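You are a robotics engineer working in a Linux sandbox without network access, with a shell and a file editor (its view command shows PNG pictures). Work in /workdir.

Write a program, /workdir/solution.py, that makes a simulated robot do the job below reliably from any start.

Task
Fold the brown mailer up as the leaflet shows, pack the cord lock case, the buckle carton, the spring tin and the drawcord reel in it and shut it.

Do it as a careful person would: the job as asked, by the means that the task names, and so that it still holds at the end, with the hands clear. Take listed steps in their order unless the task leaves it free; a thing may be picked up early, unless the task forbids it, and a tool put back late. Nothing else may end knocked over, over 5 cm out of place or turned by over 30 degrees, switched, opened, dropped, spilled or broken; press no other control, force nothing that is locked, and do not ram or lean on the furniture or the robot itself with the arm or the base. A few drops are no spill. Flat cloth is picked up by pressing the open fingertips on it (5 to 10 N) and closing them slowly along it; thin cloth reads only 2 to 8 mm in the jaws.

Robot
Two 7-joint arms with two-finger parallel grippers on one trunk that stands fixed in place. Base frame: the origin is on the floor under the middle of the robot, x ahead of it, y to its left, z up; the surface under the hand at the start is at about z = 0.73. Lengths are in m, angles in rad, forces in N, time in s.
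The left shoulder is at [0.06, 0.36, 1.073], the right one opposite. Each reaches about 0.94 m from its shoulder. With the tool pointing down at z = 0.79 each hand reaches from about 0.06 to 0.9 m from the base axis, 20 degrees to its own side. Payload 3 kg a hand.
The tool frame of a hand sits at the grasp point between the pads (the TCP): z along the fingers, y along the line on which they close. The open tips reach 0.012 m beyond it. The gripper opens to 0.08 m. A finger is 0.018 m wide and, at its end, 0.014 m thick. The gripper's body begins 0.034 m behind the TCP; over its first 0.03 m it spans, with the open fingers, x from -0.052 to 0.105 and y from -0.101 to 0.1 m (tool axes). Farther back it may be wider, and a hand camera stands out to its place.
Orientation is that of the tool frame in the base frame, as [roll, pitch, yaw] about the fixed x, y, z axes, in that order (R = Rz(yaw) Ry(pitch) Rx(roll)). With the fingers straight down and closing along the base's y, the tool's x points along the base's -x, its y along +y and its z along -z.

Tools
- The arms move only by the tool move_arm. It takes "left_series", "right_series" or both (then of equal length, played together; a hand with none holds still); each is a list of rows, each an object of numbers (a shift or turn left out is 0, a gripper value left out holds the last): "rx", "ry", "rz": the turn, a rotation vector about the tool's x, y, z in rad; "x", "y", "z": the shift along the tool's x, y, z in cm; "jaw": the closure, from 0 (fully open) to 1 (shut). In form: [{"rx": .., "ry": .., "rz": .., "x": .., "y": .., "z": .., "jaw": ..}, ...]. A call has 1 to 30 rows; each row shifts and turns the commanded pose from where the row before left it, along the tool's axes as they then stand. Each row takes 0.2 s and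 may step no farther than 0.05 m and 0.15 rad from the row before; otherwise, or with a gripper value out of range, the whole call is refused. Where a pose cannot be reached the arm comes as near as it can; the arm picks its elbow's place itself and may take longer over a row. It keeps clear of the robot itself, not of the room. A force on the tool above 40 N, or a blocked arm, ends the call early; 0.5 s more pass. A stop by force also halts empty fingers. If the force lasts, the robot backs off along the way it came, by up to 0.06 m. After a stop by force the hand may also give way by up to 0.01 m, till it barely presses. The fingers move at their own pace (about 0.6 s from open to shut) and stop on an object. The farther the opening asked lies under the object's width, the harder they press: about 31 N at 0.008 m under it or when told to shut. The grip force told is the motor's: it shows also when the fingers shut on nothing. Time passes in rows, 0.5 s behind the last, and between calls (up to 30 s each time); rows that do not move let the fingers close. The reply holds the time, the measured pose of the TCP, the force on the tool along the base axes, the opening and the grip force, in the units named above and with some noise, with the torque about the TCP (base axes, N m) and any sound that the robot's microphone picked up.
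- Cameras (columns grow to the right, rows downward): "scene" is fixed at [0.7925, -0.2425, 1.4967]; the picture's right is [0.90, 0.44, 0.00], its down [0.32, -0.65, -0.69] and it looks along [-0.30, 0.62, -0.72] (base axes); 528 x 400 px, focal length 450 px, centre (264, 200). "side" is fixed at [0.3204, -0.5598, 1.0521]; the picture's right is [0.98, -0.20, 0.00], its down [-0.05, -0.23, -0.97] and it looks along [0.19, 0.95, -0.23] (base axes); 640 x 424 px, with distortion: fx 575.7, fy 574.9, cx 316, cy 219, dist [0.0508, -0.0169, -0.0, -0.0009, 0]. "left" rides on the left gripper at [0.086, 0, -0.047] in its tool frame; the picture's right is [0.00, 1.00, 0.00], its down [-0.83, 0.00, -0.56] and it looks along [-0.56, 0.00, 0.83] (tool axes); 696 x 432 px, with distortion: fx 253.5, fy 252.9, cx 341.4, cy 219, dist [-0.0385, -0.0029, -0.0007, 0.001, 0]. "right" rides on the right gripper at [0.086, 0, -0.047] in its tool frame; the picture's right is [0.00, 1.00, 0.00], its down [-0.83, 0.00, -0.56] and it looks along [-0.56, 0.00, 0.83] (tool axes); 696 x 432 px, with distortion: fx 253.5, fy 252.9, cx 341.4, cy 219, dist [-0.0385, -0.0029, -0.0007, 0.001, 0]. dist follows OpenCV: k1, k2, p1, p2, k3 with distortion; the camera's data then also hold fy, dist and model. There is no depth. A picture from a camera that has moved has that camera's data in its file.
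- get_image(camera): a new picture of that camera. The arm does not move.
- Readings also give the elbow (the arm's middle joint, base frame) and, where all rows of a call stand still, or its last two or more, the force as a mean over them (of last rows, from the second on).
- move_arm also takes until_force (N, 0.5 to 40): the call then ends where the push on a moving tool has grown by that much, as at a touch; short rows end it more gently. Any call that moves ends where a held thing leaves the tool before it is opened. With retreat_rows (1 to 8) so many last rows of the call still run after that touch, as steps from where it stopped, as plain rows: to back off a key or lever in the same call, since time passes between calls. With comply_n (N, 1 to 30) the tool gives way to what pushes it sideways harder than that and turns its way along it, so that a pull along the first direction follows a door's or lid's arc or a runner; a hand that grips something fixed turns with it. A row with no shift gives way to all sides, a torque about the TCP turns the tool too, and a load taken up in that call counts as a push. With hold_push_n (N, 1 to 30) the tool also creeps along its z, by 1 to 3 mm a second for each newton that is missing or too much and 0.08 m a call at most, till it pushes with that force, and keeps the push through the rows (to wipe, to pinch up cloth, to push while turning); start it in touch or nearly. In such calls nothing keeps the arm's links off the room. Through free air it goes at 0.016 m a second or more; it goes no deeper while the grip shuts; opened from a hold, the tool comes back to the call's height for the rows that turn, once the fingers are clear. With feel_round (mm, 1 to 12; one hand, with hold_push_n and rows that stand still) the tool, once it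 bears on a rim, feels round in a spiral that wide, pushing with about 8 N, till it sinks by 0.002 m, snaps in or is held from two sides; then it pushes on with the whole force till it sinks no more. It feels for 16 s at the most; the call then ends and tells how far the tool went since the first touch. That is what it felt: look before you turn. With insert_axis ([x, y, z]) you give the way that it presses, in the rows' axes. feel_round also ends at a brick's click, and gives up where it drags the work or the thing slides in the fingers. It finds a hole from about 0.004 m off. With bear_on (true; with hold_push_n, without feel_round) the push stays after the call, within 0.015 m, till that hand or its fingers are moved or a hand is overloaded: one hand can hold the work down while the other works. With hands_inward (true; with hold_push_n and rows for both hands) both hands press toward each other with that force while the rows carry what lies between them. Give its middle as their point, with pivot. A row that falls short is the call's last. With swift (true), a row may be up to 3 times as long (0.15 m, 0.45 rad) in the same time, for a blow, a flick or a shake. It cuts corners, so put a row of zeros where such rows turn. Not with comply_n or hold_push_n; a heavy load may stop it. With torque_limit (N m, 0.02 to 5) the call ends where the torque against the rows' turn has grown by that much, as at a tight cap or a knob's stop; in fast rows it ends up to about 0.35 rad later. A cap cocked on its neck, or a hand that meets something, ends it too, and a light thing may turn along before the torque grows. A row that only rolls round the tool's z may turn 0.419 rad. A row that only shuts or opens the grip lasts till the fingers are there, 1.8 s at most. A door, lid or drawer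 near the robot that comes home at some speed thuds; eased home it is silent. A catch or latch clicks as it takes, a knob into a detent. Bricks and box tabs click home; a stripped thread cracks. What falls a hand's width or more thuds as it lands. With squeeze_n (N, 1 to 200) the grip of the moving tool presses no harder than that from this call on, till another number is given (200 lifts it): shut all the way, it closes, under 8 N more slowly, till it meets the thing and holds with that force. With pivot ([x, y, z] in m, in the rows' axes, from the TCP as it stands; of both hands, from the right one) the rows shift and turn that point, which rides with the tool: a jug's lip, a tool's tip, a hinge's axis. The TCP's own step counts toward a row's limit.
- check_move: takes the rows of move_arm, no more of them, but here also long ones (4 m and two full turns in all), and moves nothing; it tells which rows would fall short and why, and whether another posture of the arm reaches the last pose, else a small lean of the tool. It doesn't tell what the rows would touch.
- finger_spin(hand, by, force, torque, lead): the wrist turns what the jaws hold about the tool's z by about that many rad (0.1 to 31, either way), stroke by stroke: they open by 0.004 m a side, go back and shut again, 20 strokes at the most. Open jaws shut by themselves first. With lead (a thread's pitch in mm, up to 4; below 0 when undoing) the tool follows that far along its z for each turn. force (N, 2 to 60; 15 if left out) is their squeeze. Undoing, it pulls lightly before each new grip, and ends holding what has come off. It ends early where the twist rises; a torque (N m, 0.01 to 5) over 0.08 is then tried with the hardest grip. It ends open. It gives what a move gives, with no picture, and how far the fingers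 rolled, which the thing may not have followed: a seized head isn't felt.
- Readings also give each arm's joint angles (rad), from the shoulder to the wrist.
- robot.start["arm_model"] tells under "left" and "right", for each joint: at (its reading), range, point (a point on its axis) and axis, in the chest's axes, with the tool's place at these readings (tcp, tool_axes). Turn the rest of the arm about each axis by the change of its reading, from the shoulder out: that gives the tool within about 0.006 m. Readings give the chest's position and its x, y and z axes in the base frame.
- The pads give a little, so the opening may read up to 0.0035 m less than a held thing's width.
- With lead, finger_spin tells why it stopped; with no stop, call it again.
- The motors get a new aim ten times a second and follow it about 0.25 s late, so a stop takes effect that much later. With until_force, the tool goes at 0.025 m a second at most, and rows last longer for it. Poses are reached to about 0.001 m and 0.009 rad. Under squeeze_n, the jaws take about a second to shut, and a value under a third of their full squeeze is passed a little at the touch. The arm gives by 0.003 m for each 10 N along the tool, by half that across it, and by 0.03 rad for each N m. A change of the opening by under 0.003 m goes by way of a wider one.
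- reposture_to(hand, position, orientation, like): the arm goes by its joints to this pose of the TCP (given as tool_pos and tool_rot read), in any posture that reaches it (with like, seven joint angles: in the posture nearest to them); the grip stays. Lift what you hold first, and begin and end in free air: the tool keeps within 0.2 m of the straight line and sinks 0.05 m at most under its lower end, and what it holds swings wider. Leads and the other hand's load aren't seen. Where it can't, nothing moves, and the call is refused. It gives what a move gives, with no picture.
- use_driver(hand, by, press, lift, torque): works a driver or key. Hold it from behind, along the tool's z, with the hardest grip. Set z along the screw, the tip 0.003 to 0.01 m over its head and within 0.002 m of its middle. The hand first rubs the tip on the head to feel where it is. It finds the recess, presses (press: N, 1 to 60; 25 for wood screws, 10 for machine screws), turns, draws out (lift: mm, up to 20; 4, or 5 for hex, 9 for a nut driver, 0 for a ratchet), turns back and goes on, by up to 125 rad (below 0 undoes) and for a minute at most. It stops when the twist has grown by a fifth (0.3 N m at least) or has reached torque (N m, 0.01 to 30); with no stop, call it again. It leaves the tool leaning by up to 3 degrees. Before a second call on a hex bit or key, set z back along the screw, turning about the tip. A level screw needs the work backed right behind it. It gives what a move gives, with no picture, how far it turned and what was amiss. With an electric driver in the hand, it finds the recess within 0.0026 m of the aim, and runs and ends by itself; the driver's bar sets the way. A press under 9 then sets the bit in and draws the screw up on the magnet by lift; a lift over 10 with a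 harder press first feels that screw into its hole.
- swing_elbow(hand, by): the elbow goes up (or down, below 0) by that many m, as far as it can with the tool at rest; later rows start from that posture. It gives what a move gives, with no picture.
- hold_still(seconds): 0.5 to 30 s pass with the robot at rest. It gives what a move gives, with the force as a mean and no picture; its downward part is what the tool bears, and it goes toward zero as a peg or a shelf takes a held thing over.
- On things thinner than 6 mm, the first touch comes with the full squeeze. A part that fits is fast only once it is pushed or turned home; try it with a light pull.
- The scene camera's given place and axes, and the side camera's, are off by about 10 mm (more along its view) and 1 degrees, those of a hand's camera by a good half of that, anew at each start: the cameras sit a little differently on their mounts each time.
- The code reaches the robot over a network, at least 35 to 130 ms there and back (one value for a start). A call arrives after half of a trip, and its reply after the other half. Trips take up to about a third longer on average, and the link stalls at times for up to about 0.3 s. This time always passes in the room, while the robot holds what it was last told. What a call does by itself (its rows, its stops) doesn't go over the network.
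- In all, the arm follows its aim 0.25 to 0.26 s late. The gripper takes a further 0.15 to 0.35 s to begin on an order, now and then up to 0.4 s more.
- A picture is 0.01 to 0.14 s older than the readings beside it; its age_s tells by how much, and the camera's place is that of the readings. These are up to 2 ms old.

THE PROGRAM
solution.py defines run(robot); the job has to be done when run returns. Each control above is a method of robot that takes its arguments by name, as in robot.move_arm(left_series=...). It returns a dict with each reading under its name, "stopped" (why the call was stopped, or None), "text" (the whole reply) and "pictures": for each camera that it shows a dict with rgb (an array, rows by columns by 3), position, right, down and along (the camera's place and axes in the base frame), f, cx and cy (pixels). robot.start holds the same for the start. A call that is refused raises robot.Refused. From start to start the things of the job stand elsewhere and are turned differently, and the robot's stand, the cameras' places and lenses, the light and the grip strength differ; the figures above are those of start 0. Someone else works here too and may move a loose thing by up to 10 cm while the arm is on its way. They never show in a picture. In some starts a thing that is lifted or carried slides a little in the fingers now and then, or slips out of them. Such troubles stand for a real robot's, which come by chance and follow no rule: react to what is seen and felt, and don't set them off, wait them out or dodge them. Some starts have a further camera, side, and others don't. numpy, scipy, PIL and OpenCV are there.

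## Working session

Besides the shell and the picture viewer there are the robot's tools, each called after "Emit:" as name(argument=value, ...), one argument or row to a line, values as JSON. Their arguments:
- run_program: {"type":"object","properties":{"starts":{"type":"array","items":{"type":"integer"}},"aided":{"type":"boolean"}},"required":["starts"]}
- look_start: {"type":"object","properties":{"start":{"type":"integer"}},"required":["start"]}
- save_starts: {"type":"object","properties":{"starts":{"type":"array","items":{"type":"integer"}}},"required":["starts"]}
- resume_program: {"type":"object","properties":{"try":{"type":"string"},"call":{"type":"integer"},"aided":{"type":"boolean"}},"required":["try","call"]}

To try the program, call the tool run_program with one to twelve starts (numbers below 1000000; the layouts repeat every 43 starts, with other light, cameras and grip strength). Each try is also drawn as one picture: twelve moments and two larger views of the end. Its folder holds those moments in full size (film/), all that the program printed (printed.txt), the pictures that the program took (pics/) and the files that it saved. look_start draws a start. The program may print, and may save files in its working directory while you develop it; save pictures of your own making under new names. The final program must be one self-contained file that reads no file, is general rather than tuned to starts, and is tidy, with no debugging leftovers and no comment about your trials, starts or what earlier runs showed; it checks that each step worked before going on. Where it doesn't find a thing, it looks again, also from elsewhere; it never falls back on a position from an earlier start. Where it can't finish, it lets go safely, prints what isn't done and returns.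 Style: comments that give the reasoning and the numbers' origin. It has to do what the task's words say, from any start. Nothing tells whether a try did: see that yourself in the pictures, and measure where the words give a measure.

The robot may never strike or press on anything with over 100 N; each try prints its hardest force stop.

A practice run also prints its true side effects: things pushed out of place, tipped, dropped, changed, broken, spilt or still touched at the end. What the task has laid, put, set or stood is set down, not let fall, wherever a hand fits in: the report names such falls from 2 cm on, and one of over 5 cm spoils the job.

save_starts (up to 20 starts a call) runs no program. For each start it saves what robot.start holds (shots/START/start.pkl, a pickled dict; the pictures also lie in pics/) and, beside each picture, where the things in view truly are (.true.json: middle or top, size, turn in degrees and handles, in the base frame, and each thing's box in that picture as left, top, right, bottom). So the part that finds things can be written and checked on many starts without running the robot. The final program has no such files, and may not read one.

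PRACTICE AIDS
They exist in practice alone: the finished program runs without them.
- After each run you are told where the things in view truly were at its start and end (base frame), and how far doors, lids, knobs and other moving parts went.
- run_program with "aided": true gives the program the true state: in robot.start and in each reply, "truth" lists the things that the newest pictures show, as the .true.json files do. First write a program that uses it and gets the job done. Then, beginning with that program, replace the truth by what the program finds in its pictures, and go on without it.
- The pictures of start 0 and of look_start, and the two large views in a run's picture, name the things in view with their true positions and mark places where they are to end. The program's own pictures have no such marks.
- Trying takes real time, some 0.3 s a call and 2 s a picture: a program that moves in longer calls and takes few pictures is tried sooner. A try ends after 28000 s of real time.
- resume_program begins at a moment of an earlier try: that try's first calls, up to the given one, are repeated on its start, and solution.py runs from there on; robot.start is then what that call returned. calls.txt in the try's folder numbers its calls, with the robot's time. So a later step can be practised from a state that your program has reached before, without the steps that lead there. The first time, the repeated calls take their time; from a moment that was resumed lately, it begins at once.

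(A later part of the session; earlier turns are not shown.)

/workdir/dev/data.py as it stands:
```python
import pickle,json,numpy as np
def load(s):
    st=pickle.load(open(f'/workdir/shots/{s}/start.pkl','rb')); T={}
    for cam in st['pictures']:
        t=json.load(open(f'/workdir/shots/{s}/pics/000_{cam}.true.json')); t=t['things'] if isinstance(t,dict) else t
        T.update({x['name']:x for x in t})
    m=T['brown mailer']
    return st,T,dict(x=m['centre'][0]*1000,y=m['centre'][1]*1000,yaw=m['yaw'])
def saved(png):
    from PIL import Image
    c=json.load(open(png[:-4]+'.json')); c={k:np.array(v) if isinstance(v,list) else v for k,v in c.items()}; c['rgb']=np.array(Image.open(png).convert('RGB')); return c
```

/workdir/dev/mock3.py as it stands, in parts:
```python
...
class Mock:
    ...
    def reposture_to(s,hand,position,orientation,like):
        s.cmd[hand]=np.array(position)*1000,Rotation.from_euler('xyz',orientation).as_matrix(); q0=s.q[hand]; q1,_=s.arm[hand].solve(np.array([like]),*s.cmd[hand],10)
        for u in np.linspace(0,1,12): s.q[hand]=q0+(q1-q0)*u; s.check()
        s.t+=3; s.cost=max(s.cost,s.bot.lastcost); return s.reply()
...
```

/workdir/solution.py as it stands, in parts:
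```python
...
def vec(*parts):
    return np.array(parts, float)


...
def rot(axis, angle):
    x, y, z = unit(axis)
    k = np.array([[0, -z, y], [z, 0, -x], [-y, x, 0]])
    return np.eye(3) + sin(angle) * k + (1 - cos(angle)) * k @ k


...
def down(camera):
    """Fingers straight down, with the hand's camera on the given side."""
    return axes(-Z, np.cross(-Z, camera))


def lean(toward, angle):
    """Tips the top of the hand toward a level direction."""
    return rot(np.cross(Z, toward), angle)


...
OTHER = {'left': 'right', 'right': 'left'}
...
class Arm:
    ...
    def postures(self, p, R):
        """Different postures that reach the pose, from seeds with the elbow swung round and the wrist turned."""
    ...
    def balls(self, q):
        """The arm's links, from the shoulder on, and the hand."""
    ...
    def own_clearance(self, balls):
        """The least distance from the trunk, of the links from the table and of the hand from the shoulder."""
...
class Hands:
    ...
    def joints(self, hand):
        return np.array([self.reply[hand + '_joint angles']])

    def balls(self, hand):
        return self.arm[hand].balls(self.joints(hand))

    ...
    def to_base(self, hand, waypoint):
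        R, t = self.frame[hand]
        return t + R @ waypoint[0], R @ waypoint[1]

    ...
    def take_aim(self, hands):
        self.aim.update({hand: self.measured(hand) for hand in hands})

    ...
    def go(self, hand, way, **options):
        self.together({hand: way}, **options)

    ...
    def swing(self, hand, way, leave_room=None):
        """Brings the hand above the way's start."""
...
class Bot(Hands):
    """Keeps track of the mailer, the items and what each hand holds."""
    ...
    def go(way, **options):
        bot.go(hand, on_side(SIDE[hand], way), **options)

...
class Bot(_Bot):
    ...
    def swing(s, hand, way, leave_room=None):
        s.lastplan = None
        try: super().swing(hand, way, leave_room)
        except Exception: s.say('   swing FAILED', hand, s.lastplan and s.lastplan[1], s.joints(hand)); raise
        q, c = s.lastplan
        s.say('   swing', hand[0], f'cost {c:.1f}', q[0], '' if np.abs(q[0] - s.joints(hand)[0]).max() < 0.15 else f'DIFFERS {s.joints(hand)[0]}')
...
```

```bash
cd /workdir; cat src/c_find.py | sed -n 1,75p; cat dev/mock2.py; grep -E "^\[(4[6-9]|5[0-1])\]" runs/053_start4/printed.txt | sed -E 's/\|.*q / q /' | cut -c1-200; grep -E "^\[(1[5-9]|2[0-2])\]" runs/053_start10/printed.txt | sed -E 's/\|.*q / q /' | cut -c1-200;  grep -E "^\[(1[5-9]|2[0-9]|3[0-3])\]" runs/053_start8/printed.txt | sed -E 's/\|.*q / q /' | cut -c1-200
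```

```text
# name: (length, width, height); a round thing has no turn to find.
ITEMS = {'spring tin': (41, 41, 20), 'cord lock case': (64, 44, 22),
         'buckle carton': (62, 40, 21), 'drawcord reel': (42, 42, 21)}
GRID = 1.5


def is_round(name):
    return ITEMS[name][0] == ITEMS[name][1]


def item_looks(name, shot):
    """What tells the item from the table: an image, the height at which the pattern lies, and the least score."""
    if name == 'drawcord reel':
        return np.clip(shot.rosy - 0.3, 0, 0.4) / 0.4, 11, 0.35
    if name == 'spring tin':
        return np.clip(-shot.yellow - 0.15, 0, 0.3) / 0.3, 10, 0.35
    if name == 'cord lock case':
        return np.clip(shot.rosy, -0.1, 0.2) * (np.abs(shot.yellow) < 0.4) / 0.2, 13, 0.15
    return shot.light, 21, 0.08


def item_pattern(name, yaw):
    """A pattern that sums to nought; its positive and negative parts each weigh one."""
    span = np.arange(-33, 34) * GRID
    u = np.abs(span[:, None] * cos(yaw) + span * sin(yaw))
    v = np.abs(span * cos(yaw) - span[:, None] * sin(yaw))
    length, width, _ = ITEMS[name]
    # Distance outside the item's outline.
    out = np.hypot(u, v) - length / 2 if is_round(name) else np.maximum(u - length / 2, v - width / 2)
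    if is_round(name):
        return blur(np.float32((out < 0) / (out < 0).sum() - (out > 12) / (out > 12).sum()), 4)
    if name == 'cord lock case':
        # Two rows of three orange cord locks, 19 mm apart, in a bluish rim.
        high = np.minimum(np.hypot(u, v - 9.5), np.hypot(u - 19, v - 9.5)) < 7
        low = (out > -3) & (out < 4)
    else:
        # A white margin between the darker print and the shade round the carton.
        high = (out < 0) & (out > -6)
        low = ((out > 0) & (out < 7)) | ((u < 22) & (v < 11))
    return blur(np.float32(high / high.sum() - low / low.sum()), 0.7)


def find_item(name, shot, room, state, area):
    """The item's x, y, yaw and score within area = (x from, x to, y from, y to), or None."""
    image, height, least = item_looks(name, shot)
    xs, ys = (np.arange(low - 33 * GRID, high + 34 * GRID, GRID) for low, high in (area[:2], area[2:]))
    view, seen = shot.from_above(np.float32(image), xs, ys, height)
    # The mailer, the leaflet and the table's edge would mislead, and so would the two bright round things.
    seen &= ~shot.on_mailer(state, xs, ys, height) & (xs[:, None] < room.foot(ys) + 20) & (xs[:, None] > room.edge + 5)
    if is_round(name):
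        view = cv2.morphologyEx(view, cv2.MORPH_CLOSE, np.ones((13, 13)))  # fills in the white label
    else:
        bright = np.float32((shot.rosy > 0.5) | (shot.yellow < -0.35))
        seen &= blur(shot.from_above(bright, xs, ys, height)[0], 4) < 0.08
    seen = np.float32(seen)
    # What isn't seen takes the shade of its surroundings.
    view = view * seen + (1 - seen) * blur(view * seen, 8) / np.maximum(blur(seen, 8), 1e-4)
    possible = (cv2.blur(seen, (31, 31)) > 0.85) & room.on_table(xs[:, None], ys, 5)
    yaws = [0] if is_round(name) else np.arange(0, 180, 6)
    scores = np.array([cv2.matchTemplate(view, item_pattern(name, yaw), cv2.TM_CCORR) for yaw in yaws])
    scores *= possible[33:-33, 33:-33]
    k, row, column = np.unravel_index(np.argmax(scores), scores.shape)
    best = scores[k, row, column]
    if best < least:
        return None
    # The middle of the peak is steadier than its top.
    turns = np.arange(-3, 4) if len(yaws) > 1 else np.zeros(1, int)
    near = np.pad(scores, ((0, 0), (5, 5), (5, 5)))[(k + turns) % len(yaws), row:row + 11, column:column + 11]
    weights = np.maximum(near - 0.85 * best, 0)
    dk, dr, dc = ((weights * (i - i.mean())).sum() / weights.sum() for i in np.indices(near.shape))
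    return {'x': xs[row + 33] + dr * GRID, 'y': ys[column + 33] + dc * GRID, 'yaw': 6 * (k + dk), 'score': best}


"""kinematics-only check of src/ over the layouts: mock2.py [-v] starts..."""
import sys,glob,time,os
os.environ['OMP_NUM_THREADS']=os.environ['OPENBLAS_NUM_THREADS']='1'
from data import *
exec(compile(''.join(open(f).read() for f in sorted(glob.glob('/workdir/src/[a-z]_*.py'))),'/workdir/solution.py','exec'))
cv2.setNumThreads(1)
np.set_printoptions(precision=1,suppress=True,linewidth=200)
VERB='-v' in sys.argv
class Mock:
    class Refused(Exception): pass
    def __init__(s,n):
        s.st,s.T,s.m=load(n); st=s.st; s.arm={h:Arm(st['arm_model'][h],st['chest position'],st['chest axes']) for h in OTHER}
        s.q={h:np.array([st[h+'_joint angles']]) for h in OTHER}; s.w={h:.08 for h in OTHER}; s.t=0; s.cmd={h:[x[0] for x in s.arm[h].forward(s.q[h])[:2]] for h in OTHER}
        s.start=dict(st,**s.reply()); s.reset(); s.bot=None
    def reset(s): s.near={}; s.g=s.c=999; s.cost=0; s.slack=9; s.jump=0
    def reply(s):
        r=dict(stopped=None,text='click click',clock=s.t)
        for h,a in s.arm.items():
            p,R,_,_=a.forward(s.q[h]); r.update({h+'_tool_pos':p[0]/1000,h+'_tool_rot':Rotation.from_matrix(R[0]).as_euler('xyz'),h+'_ft_force':[0,0,0],h+'_width':s.w[h],h+'_joint angles':s.q[h][0]})
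        return r
    def check(s):
        B={h:s.arm[h].balls(s.q[h]) for h in OTHER}; g=gap(B['left'],B['right'])[0]; c=min(s.bot.room.clearance(b)[0] for b in B.values())
        s.g=min(s.g,g); s.c=min(s.c,c); s.slack=min(s.slack,*[np.minimum(s.q[h]-a.low,a.high-s.q[h]).min() for h,a in s.arm.items()])
        if VERB and min(g,c)<0:
            f=sys._getframe(1)
            while f.f_code.co_name in('go','grip','shift','rise','together','move_arm','reposture_to','swing','approach'): f=f.f_back
            key=(f.f_code.co_name,f.f_lineno,'arm' if g<c else 'room'); b=B['left']; wl=s.bot.room.wall-b[0][0,:,1]-b[1]
            D=np.linalg.norm(B['left'][0][0][:,None]-B['right'][0][0],axis=2)-b[1][:,None]-b[1]
            if min(g,c)<s.near.get(key,(0,))[0]: s.near[key]=(round(min(g,c)),tuple(map(int,np.unravel_index(D.argmin(),D.shape))) if g<c else ('wall',int(wl.argmin()),round(wl.min())),s.q['left'][0],s.q['right'][0])
    def move_arm(s,left_series=None,right_series=None,**kw):
        S={h:x for h,x in(('left',left_series),('right',right_series)) if x}
        for i in range(max(map(len,S.values()))):
            for h,x in S.items():
                row=x[i]; p,R=s.cmd[h]; d=np.array([row.get(c,0) for c in'xyz'])*10; rv=[row.get('r'+c,0) for c in'xyz']
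                assert np.linalg.norm(d)<=50 and np.linalg.norm(rv)<=.15
                s.cmd[h]=p+R@d,R@Rotation.from_rotvec(rv).as_matrix(); q,_=s.arm[h].solve(s.q[h],*s.cmd[h],10); s.jump=max(s.jump,np.abs(q-s.q[h]).max()); s.q[h]=q
                if 'jaw' in row: s.w[h]=.08*(1-row['jaw'])
            s.t+=.2; s.check()
        s.t+=.6; return s.reply()
    def reposture_to(s,hand,position,orientation,like):
        s.cmd[hand]=np.array(position)*1000,Rotation.from_euler('xyz',orientation).as_matrix(); q0=s.q[hand]; q1,_=s.arm[hand].solve(np.array([like]),*s.cmd[hand],10)
        for u in np.linspace(0,1,12): s.q[hand]=q0+(q1-q0)*u; s.check()
        s.t+=3; s.cost=max(s.cost,s.bot.lastcost); return s.reply()
    def hold_still(s,seconds): s.t+=seconds; return s.reply()
_Bot=Bot
class Bot(_Bot):
    def plan(s,*a): r=super().plan(*a); s.lastcost=r[1]; return r
    def shot(s,hand,picture=None): return super().shot(hand,s.robot.st['pictures'][hand]) if s.robot.t==0 else s.first[hand]
    def look(s,hands,doubt=None):
        for h in hands: s.set_frame(h,s.state)
    def spot(s,name,shots,area):
        if name not in s.items: t=s.robot.T[name]; s.items[name]=dict(x=t['centre'][0]*1000,y=t['centre'][1]*1000,yaw=0 if is_round(name) else t['yaw'])
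        return True
    def width(s,hand):
        f=sys._getframe(1); return f.f_locals['grasp'][1] if 'grasp' in f.f_locals else super().width(hand)
still_pinched=lambda *a:None
_shift=shift_item
def shift_item(bot,name,swept): bot.shifts+=name[0]; return _shift(bot,name,swept)
for n in [int(a) for a in sys.argv[1:] if a!='-v']:
    r=Mock(n); bot=r.bot=Bot(r); bot.first={h:bot.shot(h) for h in OTHER}; bot.shifts=''
    find_blank=lambda shots:r.m; fine_fit=lambda *a:(r.m,1); o=''; t0=time.time()
    for i,(name,step) in enumerate(STEPS[:int(os.environ.get('LAST',99))+1]):
        r.reset(); t=r.t; c=time.time()
        try: step(bot)
        except Trouble as e:
            o+=f' !!{i} {e}'
            if VERB: print(bot.items,bot.room.wall,bot.room.edge); import traceback; print([(f.name,f.lineno) for f in traceback.extract_tb(e.__traceback__)],r.q)
            break
        for k,v in r.near.items(): print('     ',k,v)
        if VERB: print(i,name,f'sim {r.t-t:.0f} cpu {time.time()-c:.1f} cost {r.cost:.1f} gap {r.g:.0f} room {r.c:.0f} slack {r.slack:.2f} jump {r.jump:.2f}')
        bad=(f'c{r.cost:.0f}'*int(r.cost>12)+f'g{r.g:.0f}'*int(r.g<5)+f'r{r.c:.0f}'*int(r.c<5 and i>0)+f's{r.slack:.2f}'*int(r.slack<.03)+f'j{r.jump:.1f}'*int(r.jump>.6))
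        if bad: o+=f' {i}:{bad}'
    bot.place=bot.place or ROOM; bot.first_place=bot.first_place or ROOM; print(n,f"X{bot.first_place['x']:.0f}/{bot.place['x']:.0f} Y{bot.place['y']:.0f} sim {r.t:.0f} cpu {time.time()-t0:.0f} [{bot.shifts}]",o,flush=True)
[46] LOOK l 0.99 err(-0.2,-0.1) -0.1 
[47]     approach:881 l [ -35 -135   33] e [ 0.4  0.7 -0.4] F [-0.3  0.   0.3] w 0.0  q [ 0.4  0.4 -0.1  2.6  0.4  0.2 -1.1]
[48]     raise_front:1267 l [ -35 -132   17] e [-0.2  0.1 -0.5] F [-0.   0.4 -0.3] w 0.0  q [ 0.4  0.5 -0.1  2.5  0.4  0.1 -1.2]
[49]     raise_front:1268 l [ -35 -121   13] e [-0.5 -3.1  0.5] F [-0.2 -7.3  2.9] w 0.0  q [ 0.4  0.5 -0.1  2.5  0.4  0.1 -1.1]
[50] NOTE ['the left forearm leant on something, up to 23 N']
[50] STOP stopped in row 30 (left hand): the arm was blocked (forearm on something outside); the commanded pose is now the measured one
[50]     raise_front:1277 l [ -37 -120   18] e [0. 0. 0.] F [-0.9 -6.  -0.4] w 0.0  q [-0.6  0.7  0.8  2.5  1.1 -0.1 -2.3]
[51] NOTE ['the left forearm leant on something, up to 18 N']
[51] STOP stopped in row 1 (left hand): the arm was blocked (forearm on something outside); the commanded pose is now the measured one
[51]     release:896 l [ -37 -120   17] e [0. 0. 0.] F [-0.8 -0.2 -0.1] w 44.9  q [-0.6  0.7  0.8  2.5  1.1 -0.1 -2.3]
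[15]    swing l cost 9.5 [-0.2 -0.1  0.6  2.6  0.1  0.6 -1. ] 
[16] LOOK l 0.99 err(0.0,-1.3) 0.2 
[17]     approach:881 l [-30  66  50] e [-1.5 -1.6  3.9] F [0.4 1.1 1. ] w 57.8  q [-0.5  0.6  0.9  2.6  0.7 -0.1 -1.8]
[18]     raise_front:1263 l [-30  66  23] e [-0.  -0.7  0.1] F [ 0.2 -0.7  0.5] w 57.8  q [-0.5  0.7  0.9  2.6  0.6 -0.2 -1.8]
[19]     raise_front:1265 l [-30  66  11] e [-0.  -0.3  6.6] F [-2.5 -5.2 21.7] w 57.8  q [-0.5  0.7  0.8  2.6  0.6 -0.2 -1.8]
[20] NOTE ['the left forearm leant on something, up to 4 N']
[20] STOP stopped (left hand): the force on the tool passed its limit at 58 N (the readings are from after the stop); the commanded pose is now the measured one
[20]    swing FAILED right 11.64323585382318 [[ 1.  -0.1 -0.   2.5  0.   0.7 -1.9]]
[21] STOP stopped in row 2 (left hand): the arm was blocked (hand on something outside); the commanded pose is now the measured one
[21]     release:896 l [-31  67  18] e [0. 0. 0.] F [0.  0.  1.5] w 72.1  q [-0.5  0.7  0.8  2.6  0.6 -0.2 -1.8]
[22]    swing r cost 0.4 [-0.1 -1.   0.   2.8  0.   1.4 -0.1] 
[15]    swing l cost 10.7 [-0.3 -0.   0.7  2.5  0.   0.7  1.5] 
[16] LOOK l 1.00 err(1.0,0.2) -0.3 
[17]     approach:881 l [-30  66  50] e [-0. -1. -1.] F [-0.5 -0.1 -0.5] w 58.1  q [-0.5  0.5  0.7  2.4  0.2  0.4  1.1]
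[18]     raise_front:1263 l [-30  66  23] e [ 0.3 -0.7 -1.4] F [ 0.1 -0.6 -0.3] w 58.1  q [-0.4  0.6  0.7  2.4  0.2  0.3  1.1]
[19]     raise_front:1265 l [-30  66  11] e [ 0.1 -0.4  6.3] F [ 2.1 -6.1 22.2] w 57.5  q [-0.4  0.6  0.6  2.4  0.2  0.3  1.1]
[20]    swing r cost 11.5 [ 0.1  0.9  1.3  1.9 -1.   1.1 -0.8] 
[21] LOOK r 0.93 err(1.0,0.1) -0.3 
[22]     approach:881 r [  35 -135   33] e [-0.   1.1  0.1] F [-0.3  0.3  0.1] w 0.0  q [ 0.3  1.1  1.   1.9 -1.2  0.9 -0.7]
[23]     raise_front:1267 r [  35 -132   17] e [0.3 0.1 0.5] F [-1.2 -0.2 -0.4] w 0.0  q [ 0.3  1.1  0.9  1.9 -1.2  0.9 -0.7]
[24]     raise_front:1268 r [  35 -121   13] e [ 0.5 -3.1  0. ] F [ 1.3 -3.9  1.7] w 0.0  q [ 0.3  1.1  0.9  1.9 -1.2  0.9 -0.7]
[26]     raise_front:1277 r [  35 -116   18] e [ 0.8 -4.9 -0.4] F [ 0.4 -8.  -1.4] w 0.0  q [ 0.5  1.   0.8  1.8 -1.3  1.1 -0.7]
[27]     raise_front:1278 r [ 35 -58  54] e [ 0.  -2.4  0.6] F [-1.4 -4.2  1.2] w 0.0  q [ 0.4  0.9  0.8  1.9 -1.3  1.1 -0.7]
[29]     raise_front:1280 r [  35 -141   41] e [ 0.6 -0.8 -0.4] F [-0.4 -0.5  1.3] w 0.0  q [ 0.6  1.   0.8  1.8 -1.3  1.2 -0.6]
[30] NOTE ['right hand out of reach, approached as far as the arm can: row 1 (row 1: the arm would meet the other arm; short by 0.026 m and 0.0 rad)']
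[30]     raise_front:1281 r [  36 -141   58] e [0. 0. 0.] F [-0.  -0.1  0.2] w 0.0  q [ 0.5  0.9  0.9  1.8 -1.3  1.2 -0.6]
[31]     release:896 l [-55  66  80] e [ 0.2 -0.2  0. ] F [ 0.6 -0.3  0.1] w 71.5  q [-0.6  0.5  0.8  2.4  0.2  0.5  1.1]
[32]     let_go:905 l [-55  66 200] e [-0.9 -0.6 -0.9] F [-0.5 -0.  -0.4] w 71.5  q [-0.5 -0.   0.9  2.5  0.   0.7  1.5]
[33] NOTE ['right hand out of reach, approached as far as the arm can: row 5 (row 5: the arm would meet the other arm; short by 0.022 m and 0.0 rad)']
[33]     release:896 r [  36 -142   65] e [0. 0. 0.] F [ 0.1 -0.  -0.5] w 50.3  q [ 0.5  0.9  0.9  1.9 -1.3  1.2 -0.6]
```

```bash
cd /workdir; cat src/a_geo.py src/f_items.py; sed -n 300,352p src/g_fold.py
```

```text
import re

import cv2
import numpy as np
from scipy.spatial.transform import Rotation

# ---------------------------------------------------------------- geometry
# Lengths are in mm and angles in degrees; only the robot's calls use m and rad.
# A pose is (position, rotation matrix); a waypoint may add the jaws' opening.

X, Y, Z = np.eye(3)
TABLE = 730.0


class Trouble(Exception):
    """A step's check failed; the step is let go of and tried again."""


def vec(*parts):
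    return np.array(parts, float)


def sin(angle):
    return np.sin(np.radians(angle))


def cos(angle):
    return np.cos(np.radians(angle))


def wrap(angle):
    return (angle + 180) % 360 - 180


def unit(v):
    return np.asarray(v, float) / np.linalg.norm(v)


def rot(axis, angle):
    x, y, z = unit(axis)
    k = np.array([[0, -z, y], [z, 0, -x], [-y, x, 0]])
    return np.eye(3) + sin(angle) * k + (1 - cos(angle)) * k @ k


def axes(along, closing):
    """Tool axes from the way the fingers point and the line on which they close."""
    z = unit(along)
    y = unit(closing - z * (closing @ z))
    return np.column_stack([np.cross(y, z), y, z])


def down(camera):
    """Fingers straight down, with the hand's camera on the given side."""
    return axes(-Z, np.cross(-Z, camera))


def lean(toward, angle):
    """Tips the top of the hand toward a level direction."""
    return rot(np.cross(Z, toward), angle)


def upright(R):
    """R, turned the shortest way till the fingers point down, but by 45 degrees at most."""
    axis = np.cross(R[:, 2], -Z)
    size = np.linalg.norm(axis)
    return R if size < 1e-6 else rot(axis, min(45, np.degrees(np.arctan2(size, -R[2, 2])))) @ R


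def between(a, b, step, turn, least=1):
    """Evenly spaced poses after a, up to b, at most step mm and turn rad apart."""
    (p, R), (q, Q) = a[:2], b[:2]
    spin = Rotation.from_matrix(R.T @ Q).as_rotvec()
    n = max(least, int(np.ceil(max(np.linalg.norm(q - p) / step, np.linalg.norm(spin) / turn) - 1e-6)))
    return [(p + (q - p) * i / n, R @ Rotation.from_rotvec(spin * i / n).as_matrix()) for i in range(1, n + 1)]


def moved(waypoint, x=0, y=0, z=0):
    return (waypoint[0] + vec(x, y, z), *waypoint[1:])


def backed_off(waypoint):
    """60 mm back along the fingers, and a little higher."""
    p, R = waypoint[:2]
    return p + 10 * Z - 60 * R[:, 2], R


def on_side(side, way):
    """Waypoints written for the mailer's right side (+1), mirrored for its left (-1)."""
    S = np.diag([side, 1.0, 1.0])
    return [(S @ w[0], S @ w[1] @ np.diag([1.0, side, 1.0]), *w[2:]) for w in way]


def touching(point, R, spot, opening=None):
    """The waypoint at which the hand's own `spot` (tool axes) lies at `point`."""
    return point - R @ vec(*spot), R, opening


def gap(balls, others):
    """The least distance to the other balls, for each set of balls; balls are (centres, radii)."""
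    (centres, radii), (places, sizes) = balls, others
    places = places.reshape(-1, 3)
    squares = (centres ** 2).sum(2)[:, :, None] + (places ** 2).sum(1) - 2 * centres @ places.T
    return (np.sqrt(np.maximum(squares, 0)) - radii[:, None] - np.resize(sizes, len(places))).min((1, 2))


# ---------------------------------------------------------------- the mailer
# Mailer frame: origin under the middle of the base, x along the base's long side,
# y toward the lid. The outline was measured in pictures of the flat blank; the card
# is 3 mm thick and its creases lie in its middle plane.

HALF_CARD = 1.5


def both_halves(half):
    return half + [(-x, y) for x, y in reversed(half)]


def panel_table():
    """name: (panel it hangs on, way out from its crease, crease's distance, flat outline)."""
    panels = {
        'base': (None, -Y, -55.5, both_halves([(93.4, -55.5), (93.4, 55.5)])),
        'front': ('base', -Y, 55.5, both_halves([(0, -102.5), (8, -106), (11, -113), (90, -113), (90, -55.5)])),
        'back': ('base', Y, 55.5, both_halves([(90, 55.5), (90, 113.5)])),
        'lid': ('back', Y, 113.5, both_halves([(82, 113.5), (82, 221.1)])),
        'tuck': ('lid', Y, 221.1, both_halves([(76.7, 221.1), (76.7, 253), (73, 263), (65, 270.5), (55, 272.5)])),
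    }
    ear = [(90, 58.5), (140, 58.5), (140, 96), (116, 110), (90, 110.7)]
    inner = [(158.1, 52.3), (213, 49.7), (213, 42), (216, 37), (216, 21), (213, 15)]
    wing = [(82, 115), (100, 124), (110, 133), (120, 146), (130, 163), (130, 197.5), (82, 214.7)]
    for name, s in (('left', -1), ('right', 1)):
        for part, parent, crease, outline in (
                ('front ear', 'front', 90, [(x, -y) for x, y in ear]),
                ('back ear', 'back', 90, ear),
                ('outer wall', 'base', 93.4, [(93.4, -56.5), (151.3, -56.5), (151.3, 56.5), (93.4, 56.5)]),
                ('wall top', name + ' outer wall', 151.3, [(151.3, -53), (158.1, -53), (158.1, 53), (151.3, 53)]),
                ('inner wall', name + ' wall top', 158.1, inner + [(x, -y) for x, y in reversed(inner)]),
                ('wing', 'lid', 82, wing)):
            panels[f'{name} {part}'] = (parent, s * X, crease, [(s * x, y) for x, y in outline])
    return panels


PANELS = panel_table()


def placed(state):
    """Each panel's rotation and shift from the flat blank to the base frame.

    A state holds the mailer's 'x', 'y' and 'yaw', and the angle of each crease that is bent.
    The base's own angle is how far the lid's weight has rocked it back, about the back crease.
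    """
    frames = {None: (rot(Z, state['yaw']), vec(state['x'], state['y'], TABLE))}
    for name, (parent, out, crease, _) in PANELS.items():
        R, t = frames[parent]
        if state.get(name):
            bend, hinge = rot(np.cross(out, Z), state[name]), crease * out + HALF_CARD * Z
            R, t = R @ bend, t + R @ (hinge - bend @ hinge)
        frames[name] = R, t
    del frames[None]
    return frames


def panel_points(spacing=None):
    """Each panel's corners, or points along its edges, on both faces of the card."""
    points = {}
    for name, (*_, outline) in PANELS.items():
        a = np.array(outline, float)
        if spacing:
            edges = zip(a, np.roll(a, -1, 0))
            a = np.array([p + (q - p) * (i + 0.5) / n for p, q in edges
                          for n in [int(np.linalg.norm(q - p) / spacing)] for i in range(n)])
        points[name] = np.vstack([np.c_[a, np.full(len(a), z)] for z in (0, 2 * HALF_CARD)])
    return points


def in_room(points, state):
    """Points given for each panel, as one array in the base frame."""
    return np.vstack([points[name] @ R.T + t for name, (R, t) in placed(state).items()])


# ---------------------------------------------------------------- handling the items
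# The left hand does this, since the items lie on its side. A grasp is given in the item's
# frame (x along its length) as the tool's axes and the width that the jaws will read.

GRASP_HEIGHT = 11 + TIP  # the fingertips reach halfway down an item
CARRY_HEIGHT = 45 + TIP  # it is carried 12 mm above the others, so that it has not far to fall


def grasp_pose(item, grasp, height):
    """A leaning hand aims its fingertips at the item, not its TCP."""
    R = rot(Z, item['yaw']) @ grasp[0]
    return vec(item['x'] - 18 * R[0, 2], item['y'] - 18 * R[1, 2], TABLE + height), R


def at_item(bot, item, grasp, height):
    """The waypoint, in the left hand's frame of work, that has this grasp over the item."""
    return bot.to_frame('left', grasp_pose(item, grasp, height))


def reach_of(name):
    length, width, _ = ITEMS[name]
    return length / 2 if is_round(name) else np.hypot(length, width) / 2


def outline_of(name, item):
    length, width, _ = ITEMS[name]
    angles = np.arange(0, 360, 15)
    ring = np.column_stack([cos(angles), sin(angles), 0 * angles])
    ring = ring if is_round(name) else ring / np.abs(ring).max(1, keepdims=True)
    return (ring * vec(length, width, 0) / 2) @ rot(Z, item['yaw']).T + vec(item['x'], item['y'], TABLE + 20)


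def grasp_margin(bot, name, grasp):
    """How much room the hand has at this grasp: from the wall, the leaflet, the mailer, the other items
    and the end of its reach (the wrist, 215 mm behind the TCP, gets 790 mm from the shoulder)."""
    p, R = grasp_pose(bot.items[name], grasp, GRASP_HEIGHT)
    balls = hand_balls(p[None], R[None])
    body = balls[0][:, 3:], balls[1][3:]
    around = np.vstack([outline_of(other, place) for other, place in bot.items.items() if other != name]
                       + [in_room(EDGE_POINTS, bot.state)])
    margin = min(bot.room.clearance(body)[0], gap(body, (around, vec(0)))[0],
                 765 - np.hypot(*(p - 215 * R[:, 2] - bot.arm['left'].points[0])[:2]))
    x, y, _ = np.abs((around - p) @ upright(R)).T
    # The fingers stand 8 mm off the item and are 13.5 mm thick; 5 mm from them is as good as 10 from a wall.
    return min(margin, 5 + np.maximum(x - 9, y - grasp[1] / 2 - 21.5).min())


def plain_grasps(name):
    """Upright, across the length: the way the item goes into the mailer."""
    return [(down(rot(Z, turn) @ Y), ITEMS[name][0]) for turn in range(0, 360, 30 if is_round(name) else 180)]


def awkward_grasps(name):
    """Also across the width, askew (the jaws turn the item straight) and leaning."""
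    length, width, _ = ITEMS[name]
    turns = range(0, 360, 15) if is_round(name) else [t + d for t in range(0, 360, 90) for d in (0, -15, 15)]
    return [(rot(Z, turn) @ lean(Y, tilt) @ down(Y), length if abs(cos(turn)) > 0.7 else width)
            for turn in turns for tilt in (0, -15, 15, -30, 28)]


def pick(bot, name, grasps, onward):
    """Takes the item with the grasp that suits both it and the way onward(grasp); returns that grasp."""
    def way(grasp):
        item = bot.items[name]
        clear = {**item, 'x': min(item['x'], 740), 'y': min(item['y'], bot.room.wall - 130)}  # where the hand can turn
        return [at_item(bot, place, grasp, z) for place, z in
                ((clear, 150), (item, 130), (item, GRASP_HEIGHT), (item, CARRY_HEIGHT), (clear, CARRY_HEIGHT))] + onward(grasp)

    def effort(grasp):
        return max(0, 15 - grasp_margin(bot, name, grasp)) + 4 * np.linalg.norm(grasp[0][:2, 2])

    bot.release('left')
    for _ in range(3):
        grasp = min(sorted(grasps, key=effort)[:6], key=lambda grasp: effort(grasp) + bot.plan('left', way(grasp))[1])
        bot.clear_for('left', way(grasp))
        bot.swing('left', way(grasp))
        bot.go('left', [(*w, min(80, grasp[1] + 16)) for w in way(grasp)[:2]])
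        # A last look from close by, since someone may have moved it.
        was = bot.items[name]
        if not bot.spot(name, [bot.shot('left')], (was['x'] - 110, was['x'] + 110, was['y'] - 110, was['y'] + 110)):
            del bot.items[name]
            raise Trouble(f'the {name} is no longer there')
        item = bot.items[name]
        item['yaw'] = was['yaw'] + wrap(2 * (item['yaw'] - was['yaw'])) / 2
        if near(was, item, 15, 15):
            break
    else:
        raise Trouble(f'the {name} does not stay put')
    above, low, *lifted = way(grasp)[1:5]
    bot.go('left', [above, moved(low, z=30)])
    bot.go('left', [low], step=8, again=0)
    bot.grip('left', 0)
    if abs(bot.width('left') - grasp[1]) > 6:
        raise Trouble(f'the {name} is not in the jaws')
    bot.go('left', lifted, step=18)
    return grasp


def still_held(bot, name, grasp):
    if abs(bot.width('left') - grasp[1]) > 6:
        raise Trouble(f'the {name} has slipped out')


def swept_by_blank(bot):
    """Level points that the blank passes over on its way to the place of work."""
    if bot.state.get('back', 0) > 40:
        return in_room(EDGE_POINTS, bot.state)[:, :2]
    places = carry_places(bot.state, bot.first_place) + carry_places(bot.first_place, bot.place)
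    points = [in_room(EDGE_POINTS, place)[::6, :2] for place in places]
    # The camera of the hand that holds the lid down comes low beside it.
    return np.vstack(points + [vec(bot.first_place['x'] + 165, bot.first_place['y'] + 190)])


def badly_placed(bot, name, swept):
    item = bot.items[name]
    return (np.hypot(*(swept - (item['x'], item['y'])).T).min() < reach_of(name) + 8
            or max(grasp_margin(bot, name, grasp) for grasp in plain_grasps(name)) < 8)


def free_spot(bot, name, swept):
    """A place with room all round, where the item can lie with its length ahead."""
    def worth(spot):
        others = [distance(spot, item) for other, item in bot.items.items() if other != name]
        clear = np.hypot(*(swept - (spot['x'], spot['y'])).T).min()
        return min(others + [115, 2 * clear]) - 0.03 * distance(spot, bot.items[name])

    room = bot.room
    return max(({'x': x, 'y': y, 'yaw': 0} for x in np.arange(max(room.edge + 50, 380), 760, 15)
                for y in np.arange(bot.place['y'] + 200, room.wall - 124, 15)
                if x < room.foot(y + vec(-50, 0, 50)).min() - 100), key=worth)


def shift_item(bot, name, swept):
    """Sets the item down in a free place."""
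    spot = free_spot(bot, name, swept)

    def onward(grasp):
        item = bot.items[name]
        ahead = np.degrees(np.arctan2(grasp[0][1, 1], grasp[0][0, 1]))
        askew = wrap(4 * ahead) / 4
        yaw = item['yaw'] + wrap(2 * (-(ahead if is_round(name) else askew) - item['yaw'])) / 2
        return [at_item(bot, {**spot, 'yaw': yaw}, grasp, z) for z in (CARRY_HEIGHT, GRASP_HEIGHT + 1)]

    bot.set_frame('left', ROOM)
    grasp = pick(bot, name, awkward_grasps(name), onward)
    way = onward(grasp)
    bot.go('left', way[:-1], step=35)
    bot.go('left', way[-1:], step=9, again=0)
    still_held(bot, name, grasp)
    bot.grip('left', min(80, grasp[1] + 14))
    bot.rise('left')
    bot.items[name] = spot


def find_missing(bot, names):
    for name in names:
        if name not in bot.items:
            bot.search(name)


def make_room(bot):
    """Moves the items that lie where the blank is to go, or where they are hard to grasp."""
    find_missing(bot, ITEMS)
    swept = swept_by_blank(bot)
    for name in ITEMS:
        if badly_placed(bot, name, swept):
            shift_item(bot, name, swept)


# Two rows, seen from the front wall. The upright lid keeps the hand from the back row, so an item for it is set
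# down in the middle and pushed. name: where it is set down, and the fingers' x, y and opening as they push it.
PACKING = {'spring tin': ((33, -4), [(33, -38, 14), (33, -32, 14), (47, -3, 14)]),
           'cord lock case': ((-22, -6), [(-22, -41, 20), (-22, -3, 20)]),
           'buckle carton': ((23, -23), [(-26, -23, 0), (-5, -23, 0)]),
           'drawcord reel': ((-33, -23), [])}


def fingers(x, y, z, opening=None):
    """Upright in the mailer, closing along its length; z is the fingertips' height."""
    return vec(x, y, z + TIP), down(-Y), opening


def put_in(bot, name, x, y):
    def onward(grasp):
        # Round the lid's left wing, then over the wall (61 mm) in front of the lid.
        p, R = at_item(bot, bot.items[name], grasp, CARRY_HEIGHT)
        return [(vec(-270, np.clip(p[1], -60, 120), p[2]), R), fingers(-270, -22, 45), fingers(-160, -22, 45),
                fingers(-160, -22, 85), fingers(x, -22, 85), fingers(x, y, 66), fingers(x, y, 30), fingers(x, y, 18)]

    bring(bot, bot.place)
    find_missing(bot, [name])
    if max(grasp_margin(bot, name, grasp) for grasp in plain_grasps(name)) < 3:
        shift_item(bot, name, swept_by_blank(bot))
    bot.set_frame('left', bot.state)
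    grasp = pick(bot, name, plain_grasps(name), onward)
    way = onward(grasp)
    del bot.items[name]
    bot.go('left', way[:-2], step=35)
    # The hand's body clears the walls by 3 mm with the fingertips at 18; the item is then 4 mm above the base.
    bot.go('left', way[-2:], step=9, again=0)
    still_held(bot, name, grasp)
    bot.grip('left', grasp[1] + 6)
    bot.packed.append(name)


def pack(bot, name):
    (x, y), pushes = PACKING[name]
    if name in bot.packed:
        bot.approach('left', [fingers(x, -22, 90)])
    else:
        put_in(bot, name, x, y)
    # The fingertips pass over the item at 32 and push it at 18.
    way = [fingers(x, y, 32)]
    if pushes:
        way += [fingers(*pushes[0][:2], 32, pushes[0][2])] * 3 + [fingers(*p[:2], 18, p[2]) for p in pushes]
    bot.go('left', way, step=12)
    p, R = bot.pose('left')
    bot.go('left', [(p + vec(0, -3, 15), R), (vec(p[0], -22, 90), R), (vec(p[0], -30, bot.high), R)])
    bot.look(['left'])

    def way(turn):
        rest = bot.state.get(f'{hand} front ear', 0)
        astride = moved(grip(rest, 40), y=4 - 38 * cos(bot.state['front']))
        return turn(on_side(SIDE[hand], [moved(astride, z=55), astride]
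                            + [grip(a) for a in [*np.arange(rest, 142, 8), 142, 142, *range(134, 77, -8)]]
                            + [grip(76, 24)] * 3 + [moved(grip(76), z=55)]))

    bot.set_frame(hand, bot.state)
    turn = min((list, turned_round), key=lambda turn: bot.plan(hand, way(turn)[::3], bot.balls(OTHER[hand]))[1])
    pinch(bot, hand, way(turn), 'front ear')
    bot.go(hand, way(turn)[2:])
    del bot.holding[hand]


def fold_ears(bot, hand):
    for ear, fold in ((f'{hand} back ear', fold_back_ear), (f'{hand} front ear', fold_front_ear)):
        if ear not in bot.settled:
            fold(bot, hand)
            bot.rise(hand)
            bot.check(hand, {ear: (73, 55, 180)})
            bot.settle({ear: 73})


def flap_ramp(angle, tilt, y=-28):
    """The side of the shut fingers, 22 mm from their end, under the tip of the side flap (122 mm long)."""
    tip = vec(93.4, y, HALF_CARD) + rot(Y, -angle) @ vec(122, 0, -HALF_CARD)
    return touching(tip, lean(X, tilt) @ down(X), (-9, 0, TIP - 22), 0)


def flap_peg(x, z, tilt, turn, y):
    """The shut fingertips with their innermost corner at x and z."""
    R = lean(X, tilt) @ down(rot(Z, -turn) @ X)
    corner = min(tip_corners() @ R.T, key=lambda corner: corner[0])
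    return vec(x - corner[0], y, z - corner[2]), R, 0


def raise_flap(bot, hand):
    """The other hand lifts the mailer by 85 mm; this one gets under the side flap, which rises on it as the
    mailer comes down again, and pushes it upright."""
    def holder_at(lift):
        # Aloft, the back wall is let lean back, or the base would hang down.
        return lid_grip(holder, np.interp(lift, [0, 40], [78, 70]), lift)

    holder, side = OTHER[hand], SIDE[hand]
    lifts = vec(85, 80, 73, 65, 55, 45, 35, 25, 15, 7, 0, -3.5)
    heights = np.maximum(0, 0.92 * lifts)
    ramp = [moved(flap_ramp(np.degrees(np.arcsin((heights[0] - z) / 122)), 29, -15), 3, 0, z) for z in heights]
    under = [moved(ramp[0], 28, 0, 40), moved(ramp[0], 28), ramp[0]]
    up = [flap_ramp(a, 35) for a in (44, 50, 56)] + [flap_peg(95 + 98 * cos(a), HALF_CARD + 98 * sin(a), 35, 0, -28)
                                                    for a in range(64, 95, 6)]
    bot.approach(hand, on_side(side, [moved(under[0], z=30)] + under + ramp[::3] + up[::2]))
    bot.go(holder, [holder_at(z) for z in (3, 20, 85)], step=20, turn=0.1)
```

```bash
cd /workdir; sed -n 48,51p runs/053_start4/calls.txt | cut -c1-200; sed -n 75,135p src/c_find.py; grep -n "class Room" -A62 src/b_see.py | head -90; cat dev/data.py; python3 -c "
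import pickle;s=pickle.load(open('shots/0/start.pkl','rb'));m=s['arm_model']['left'];print(m['range'],m['axis'],m['point'],m['at'],m['tcp'])"
```

```text
48 77.7 s move_arm
49 80.3 s move_arm
50 87.6 s move_arm
51 88.3 s move_arm

class Room:
    """What bounds the free table: its front edge, the wall on the left and the leaflet at the back."""

    XS, YS = np.arange(150, 1050, 2.0), np.arange(-450, 850, 2.0)

    def __init__(self, shots, blank):
        xs, ys = self.XS, self.YS
        # The floor is darker than the table, and the wall throws a dark seam some 22 mm before its face.
        ahead = np.hstack([s[:, np.abs(ys - blank['y']) < 350] for s in self.slopes(shots, 0)])
        self.edge = self.line(ahead, xs, 150, blank['x'])
        across = np.vstack([-s[np.abs(xs - self.edge - 200) < 180] for s in self.slopes(shots, 1)])
        self.wall = self.line(across.T, ys, blank['y'] + 250, 850) + 22
        self.feet = self.leaflet_foot(shots, blank)
        # The leaflet is 265 mm high and leans back by 0.6 of its height.
        self.leaflet = np.array([(x + 0.6 * z + 15, y, TABLE + z) for x, y in zip(self.feet[::20], ys[::20])
                                 if x < xs[-1] for z in range(25, 266, 40)]).reshape(-1, 3)

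    def slopes(self, shots, axis):
        """Each shot's change of brightness along the axis; NaN where there is card or no view."""
        for shot in shots:
            light, seen = shot.from_above(shot.light, self.XS, self.YS)
            bare = seen & (shot.from_above(shot.brown, self.XS, self.YS)[0] < 0.5)
            bare = cv2.erode(np.uint8(bare), np.ones((9, 9))) > 0
            yield np.where(bare, np.gradient(blur(light, 1.5), axis=axis), np.nan)

    @staticmethod
    def line(values, places, low, high):
        """The place between low and high where the values are high all along; rows are places."""
        counted = np.isfinite(values).sum(1) > 40
        typical = np.zeros(len(places))
        typical[counted] = np.nanmedian(values[counted], axis=1)
        return float(places[np.argmax(typical * (places > low) * (places < high))])

    def leaflet_foot(self, shots, blank):
        """For each y, where the leaflet stands: 30 mm before the nearest of its brown drawings."""
        xs, ys = self.XS, self.YS
        drawn = np.zeros((len(xs), len(ys)), bool)
        for shot in shots:
            brown, seen = shot.from_above(shot.brown * (shot.rosy > 0.05), xs, ys)
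            patches = np.uint8(seen & (brown > 0.7) & ~shot.on_mailer(blank, xs, ys, 0, 15))
            drawn |= cv2.morphologyEx(patches, cv2.MORPH_OPEN, np.ones((13, 13))) > 0
        drawn &= (xs[:, None] > self.edge + 370) & (ys > self.wall - 720) & (ys < self.wall - 30)
        nearest = np.float32(np.where(drawn.any(0), xs[drawn.argmax(0)] - 30, xs[-1]))
        # The sheet goes on between the drawings and 50 mm beyond them; to the right stands another like it.
        feet = cv2.erode(nearest[None], np.ones((1, 51)))[0]
        right = ys < self.wall - 560
        feet[right] = np.minimum(feet[right], feet[~right][:75].min())
        return feet

    def foot(self, y):
        return np.interp(y, self.YS, self.feet)

    def on_table(self, x, y, margin):
        return (x > self.edge + margin) & (x < self.foot(y) - margin) & (y < self.wall - margin)

    def clearance(self, balls):
        """The least distance to the wall or the leaflet, for each set of balls."""
        centres, radii = balls
        least = (self.wall - centres[:, :, 1] - radii).min(1)
        return np.minimum(least, gap(balls, (self.leaflet, vec(15)))) if len(self.leaflet) else least
import pickle,json,numpy as np
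def load(s):
    st=pickle.load(open(f'/workdir/shots/{s}/start.pkl','rb')); T={}
    for cam in st['pictures']:
        t=json.load(open(f'/workdir/shots/{s}/pics/000_{cam}.true.json')); t=t['things'] if isinstance(t,dict) else t
        T.update({x['name']:x for x in t})
    m=T['brown mailer']
    return st,T,dict(x=m['centre'][0]*1000,y=m['centre'][1]*1000,yaw=m['yaw'])
def saved(png):
    from PIL import Image
    c=json.load(open(png[:-4]+'.json')); c={k:np.array(v) if isinstance(v,list) else v for k,v in c.items()}; c['rgb']=np.array(Image.open(png).convert('RGB')); return c
[[-2.86234, 2.86234], [-1.72788, 1.72788], [-2.86234, 2.86234], [0.10472, 3.03687], [-2.86234, 2.86234], [-0.57596, 3.12414], [-3.64774, 2.07694]] [[0.0, 0.0, -1.0], [-0.4869, 0.8735, 0.0], [0.4232, 0.2359, -0.8748], [-0.4855, 0.8742, 0.0009], [-0.7568, -0.4208, 0.5001], [-0.4859, 0.874, 0.0], [0.0001, 0.0, 1.0]] [[0.06, 0.36, 0.0], [0.06, 0.36, 0.0], [-0.0737, 0.2855, 0.2764], [-0.0106, 0.3205, 0.3164], [0.3161, 0.502, 0.1958], [0.3161, 0.502, 0.1958], [0.393, 0.5448, 0.0888]] [-0.50859, -0.5058, 0.00192, 2.60037, 0.00105, 1.0472, -0.50754] [0.393, 0.5448, -0.0112]
```

```bash
cd /workdir; cat > dev/exp_ik.py <<'E'

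import pickle
np.set_printoptions(precision=2, suppress=True, linewidth=200)
def run(robot):
    bot = Bot(robot); L = []
    rng = np.random.default_rng(0)
    orig = robot.move_arm
    class R:
        Refused = robot.Refused
        def __getattr__(s, n): return getattr(robot, n)
        def move_arm(s, **kw):
            b = {h: bot.joints(h)[0] for h in OTHER}; aim = dict(bot.aim); r = orig(**kw)
            L.append(dict(kw=kw, q0=b, aim=aim, q1={h: np.array(r[h + '_joint angles']) for h in OTHER}, text=r['text'], stopped=r['stopped'])); return r
    bot.robot = R()
    bot.high = 250
    bot.swing('right', [(vec(330, -450, 380), down(-X))])
    for k in range(14):
        try:
            p = vec(rng.uniform(280, 560), rng.uniform(0, 250), 250); cam = rot(Z, rng.choice([0, 90, 180, 270])) @ X
            Rr = lean(rot(Z, rng.uniform(0, 360)) @ X, rng.uniform(0, 30)) @ down(cam)
            P = bot.arm['left'].postures(*bot.to_base('left', (p, Rr)))
            P = P[(np.abs(P[:, 2]) < 1.1) & (bot.arm['left'].own_clearance(bot.arm['left'].balls(P)) > 10)]
            if not len(P): continue
            q = P[rng.integers(len(P))]; pb, Rb = bot.to_base('left', (p, Rr))
            bot.reply = robot.reposture_to(hand='left', position=(pb / 1000).tolist(), like=q.tolist(), orientation=Rotation.from_matrix(Rb).as_euler('xyz').tolist()); bot.aim['left'] = pb, Rb
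            print(k, 'asked', q, 'got', bot.joints('left')[0])
            bot.go('left', [(p, Rr)] * 20); print('  still', bot.joints('left')[0])
            bot.go('left', [(p + vec(0, 0, -140), Rr)]); print('  down', bot.joints('left')[0])
            bot.go('left', [(p + vec(0, 0, -140), rot(X, 11) @ Rr)], turn=0.02); print('  rollx', bot.joints('left')[0])
            bot.go('left', [(p + vec(0, 0, -140), rot(Y, 11) @ Rr)], turn=0.03); print('  rolly', bot.joints('left')[0])
            bot.go('left', [(p + vec(0, 60, -140), Rr)], step=5); print('  y', bot.joints('left')[0])
            bot.go('left', [(p + vec(60, 0, -100), rot(Z, 30) @ Rr)], step=15); print('  xz', bot.joints('left')[0])
            bot.go('left', [(p, Rr)]); print('  back', bot.joints('left')[0])
        except (Trouble, robot.Refused) as e: print('trouble', e); bot.take_aim(OTHER)
    pickle.dump(dict(L=L, start={k: robot.start[k] for k in ('arm_model', 'chest position', 'chest axes')}), open('ik.pkl', 'wb'))
E
cat src/[a-e]_*.py dev/exp_ik.py > solution.py; python3 -m py_compile solution.py
```

```text
(no output)
```

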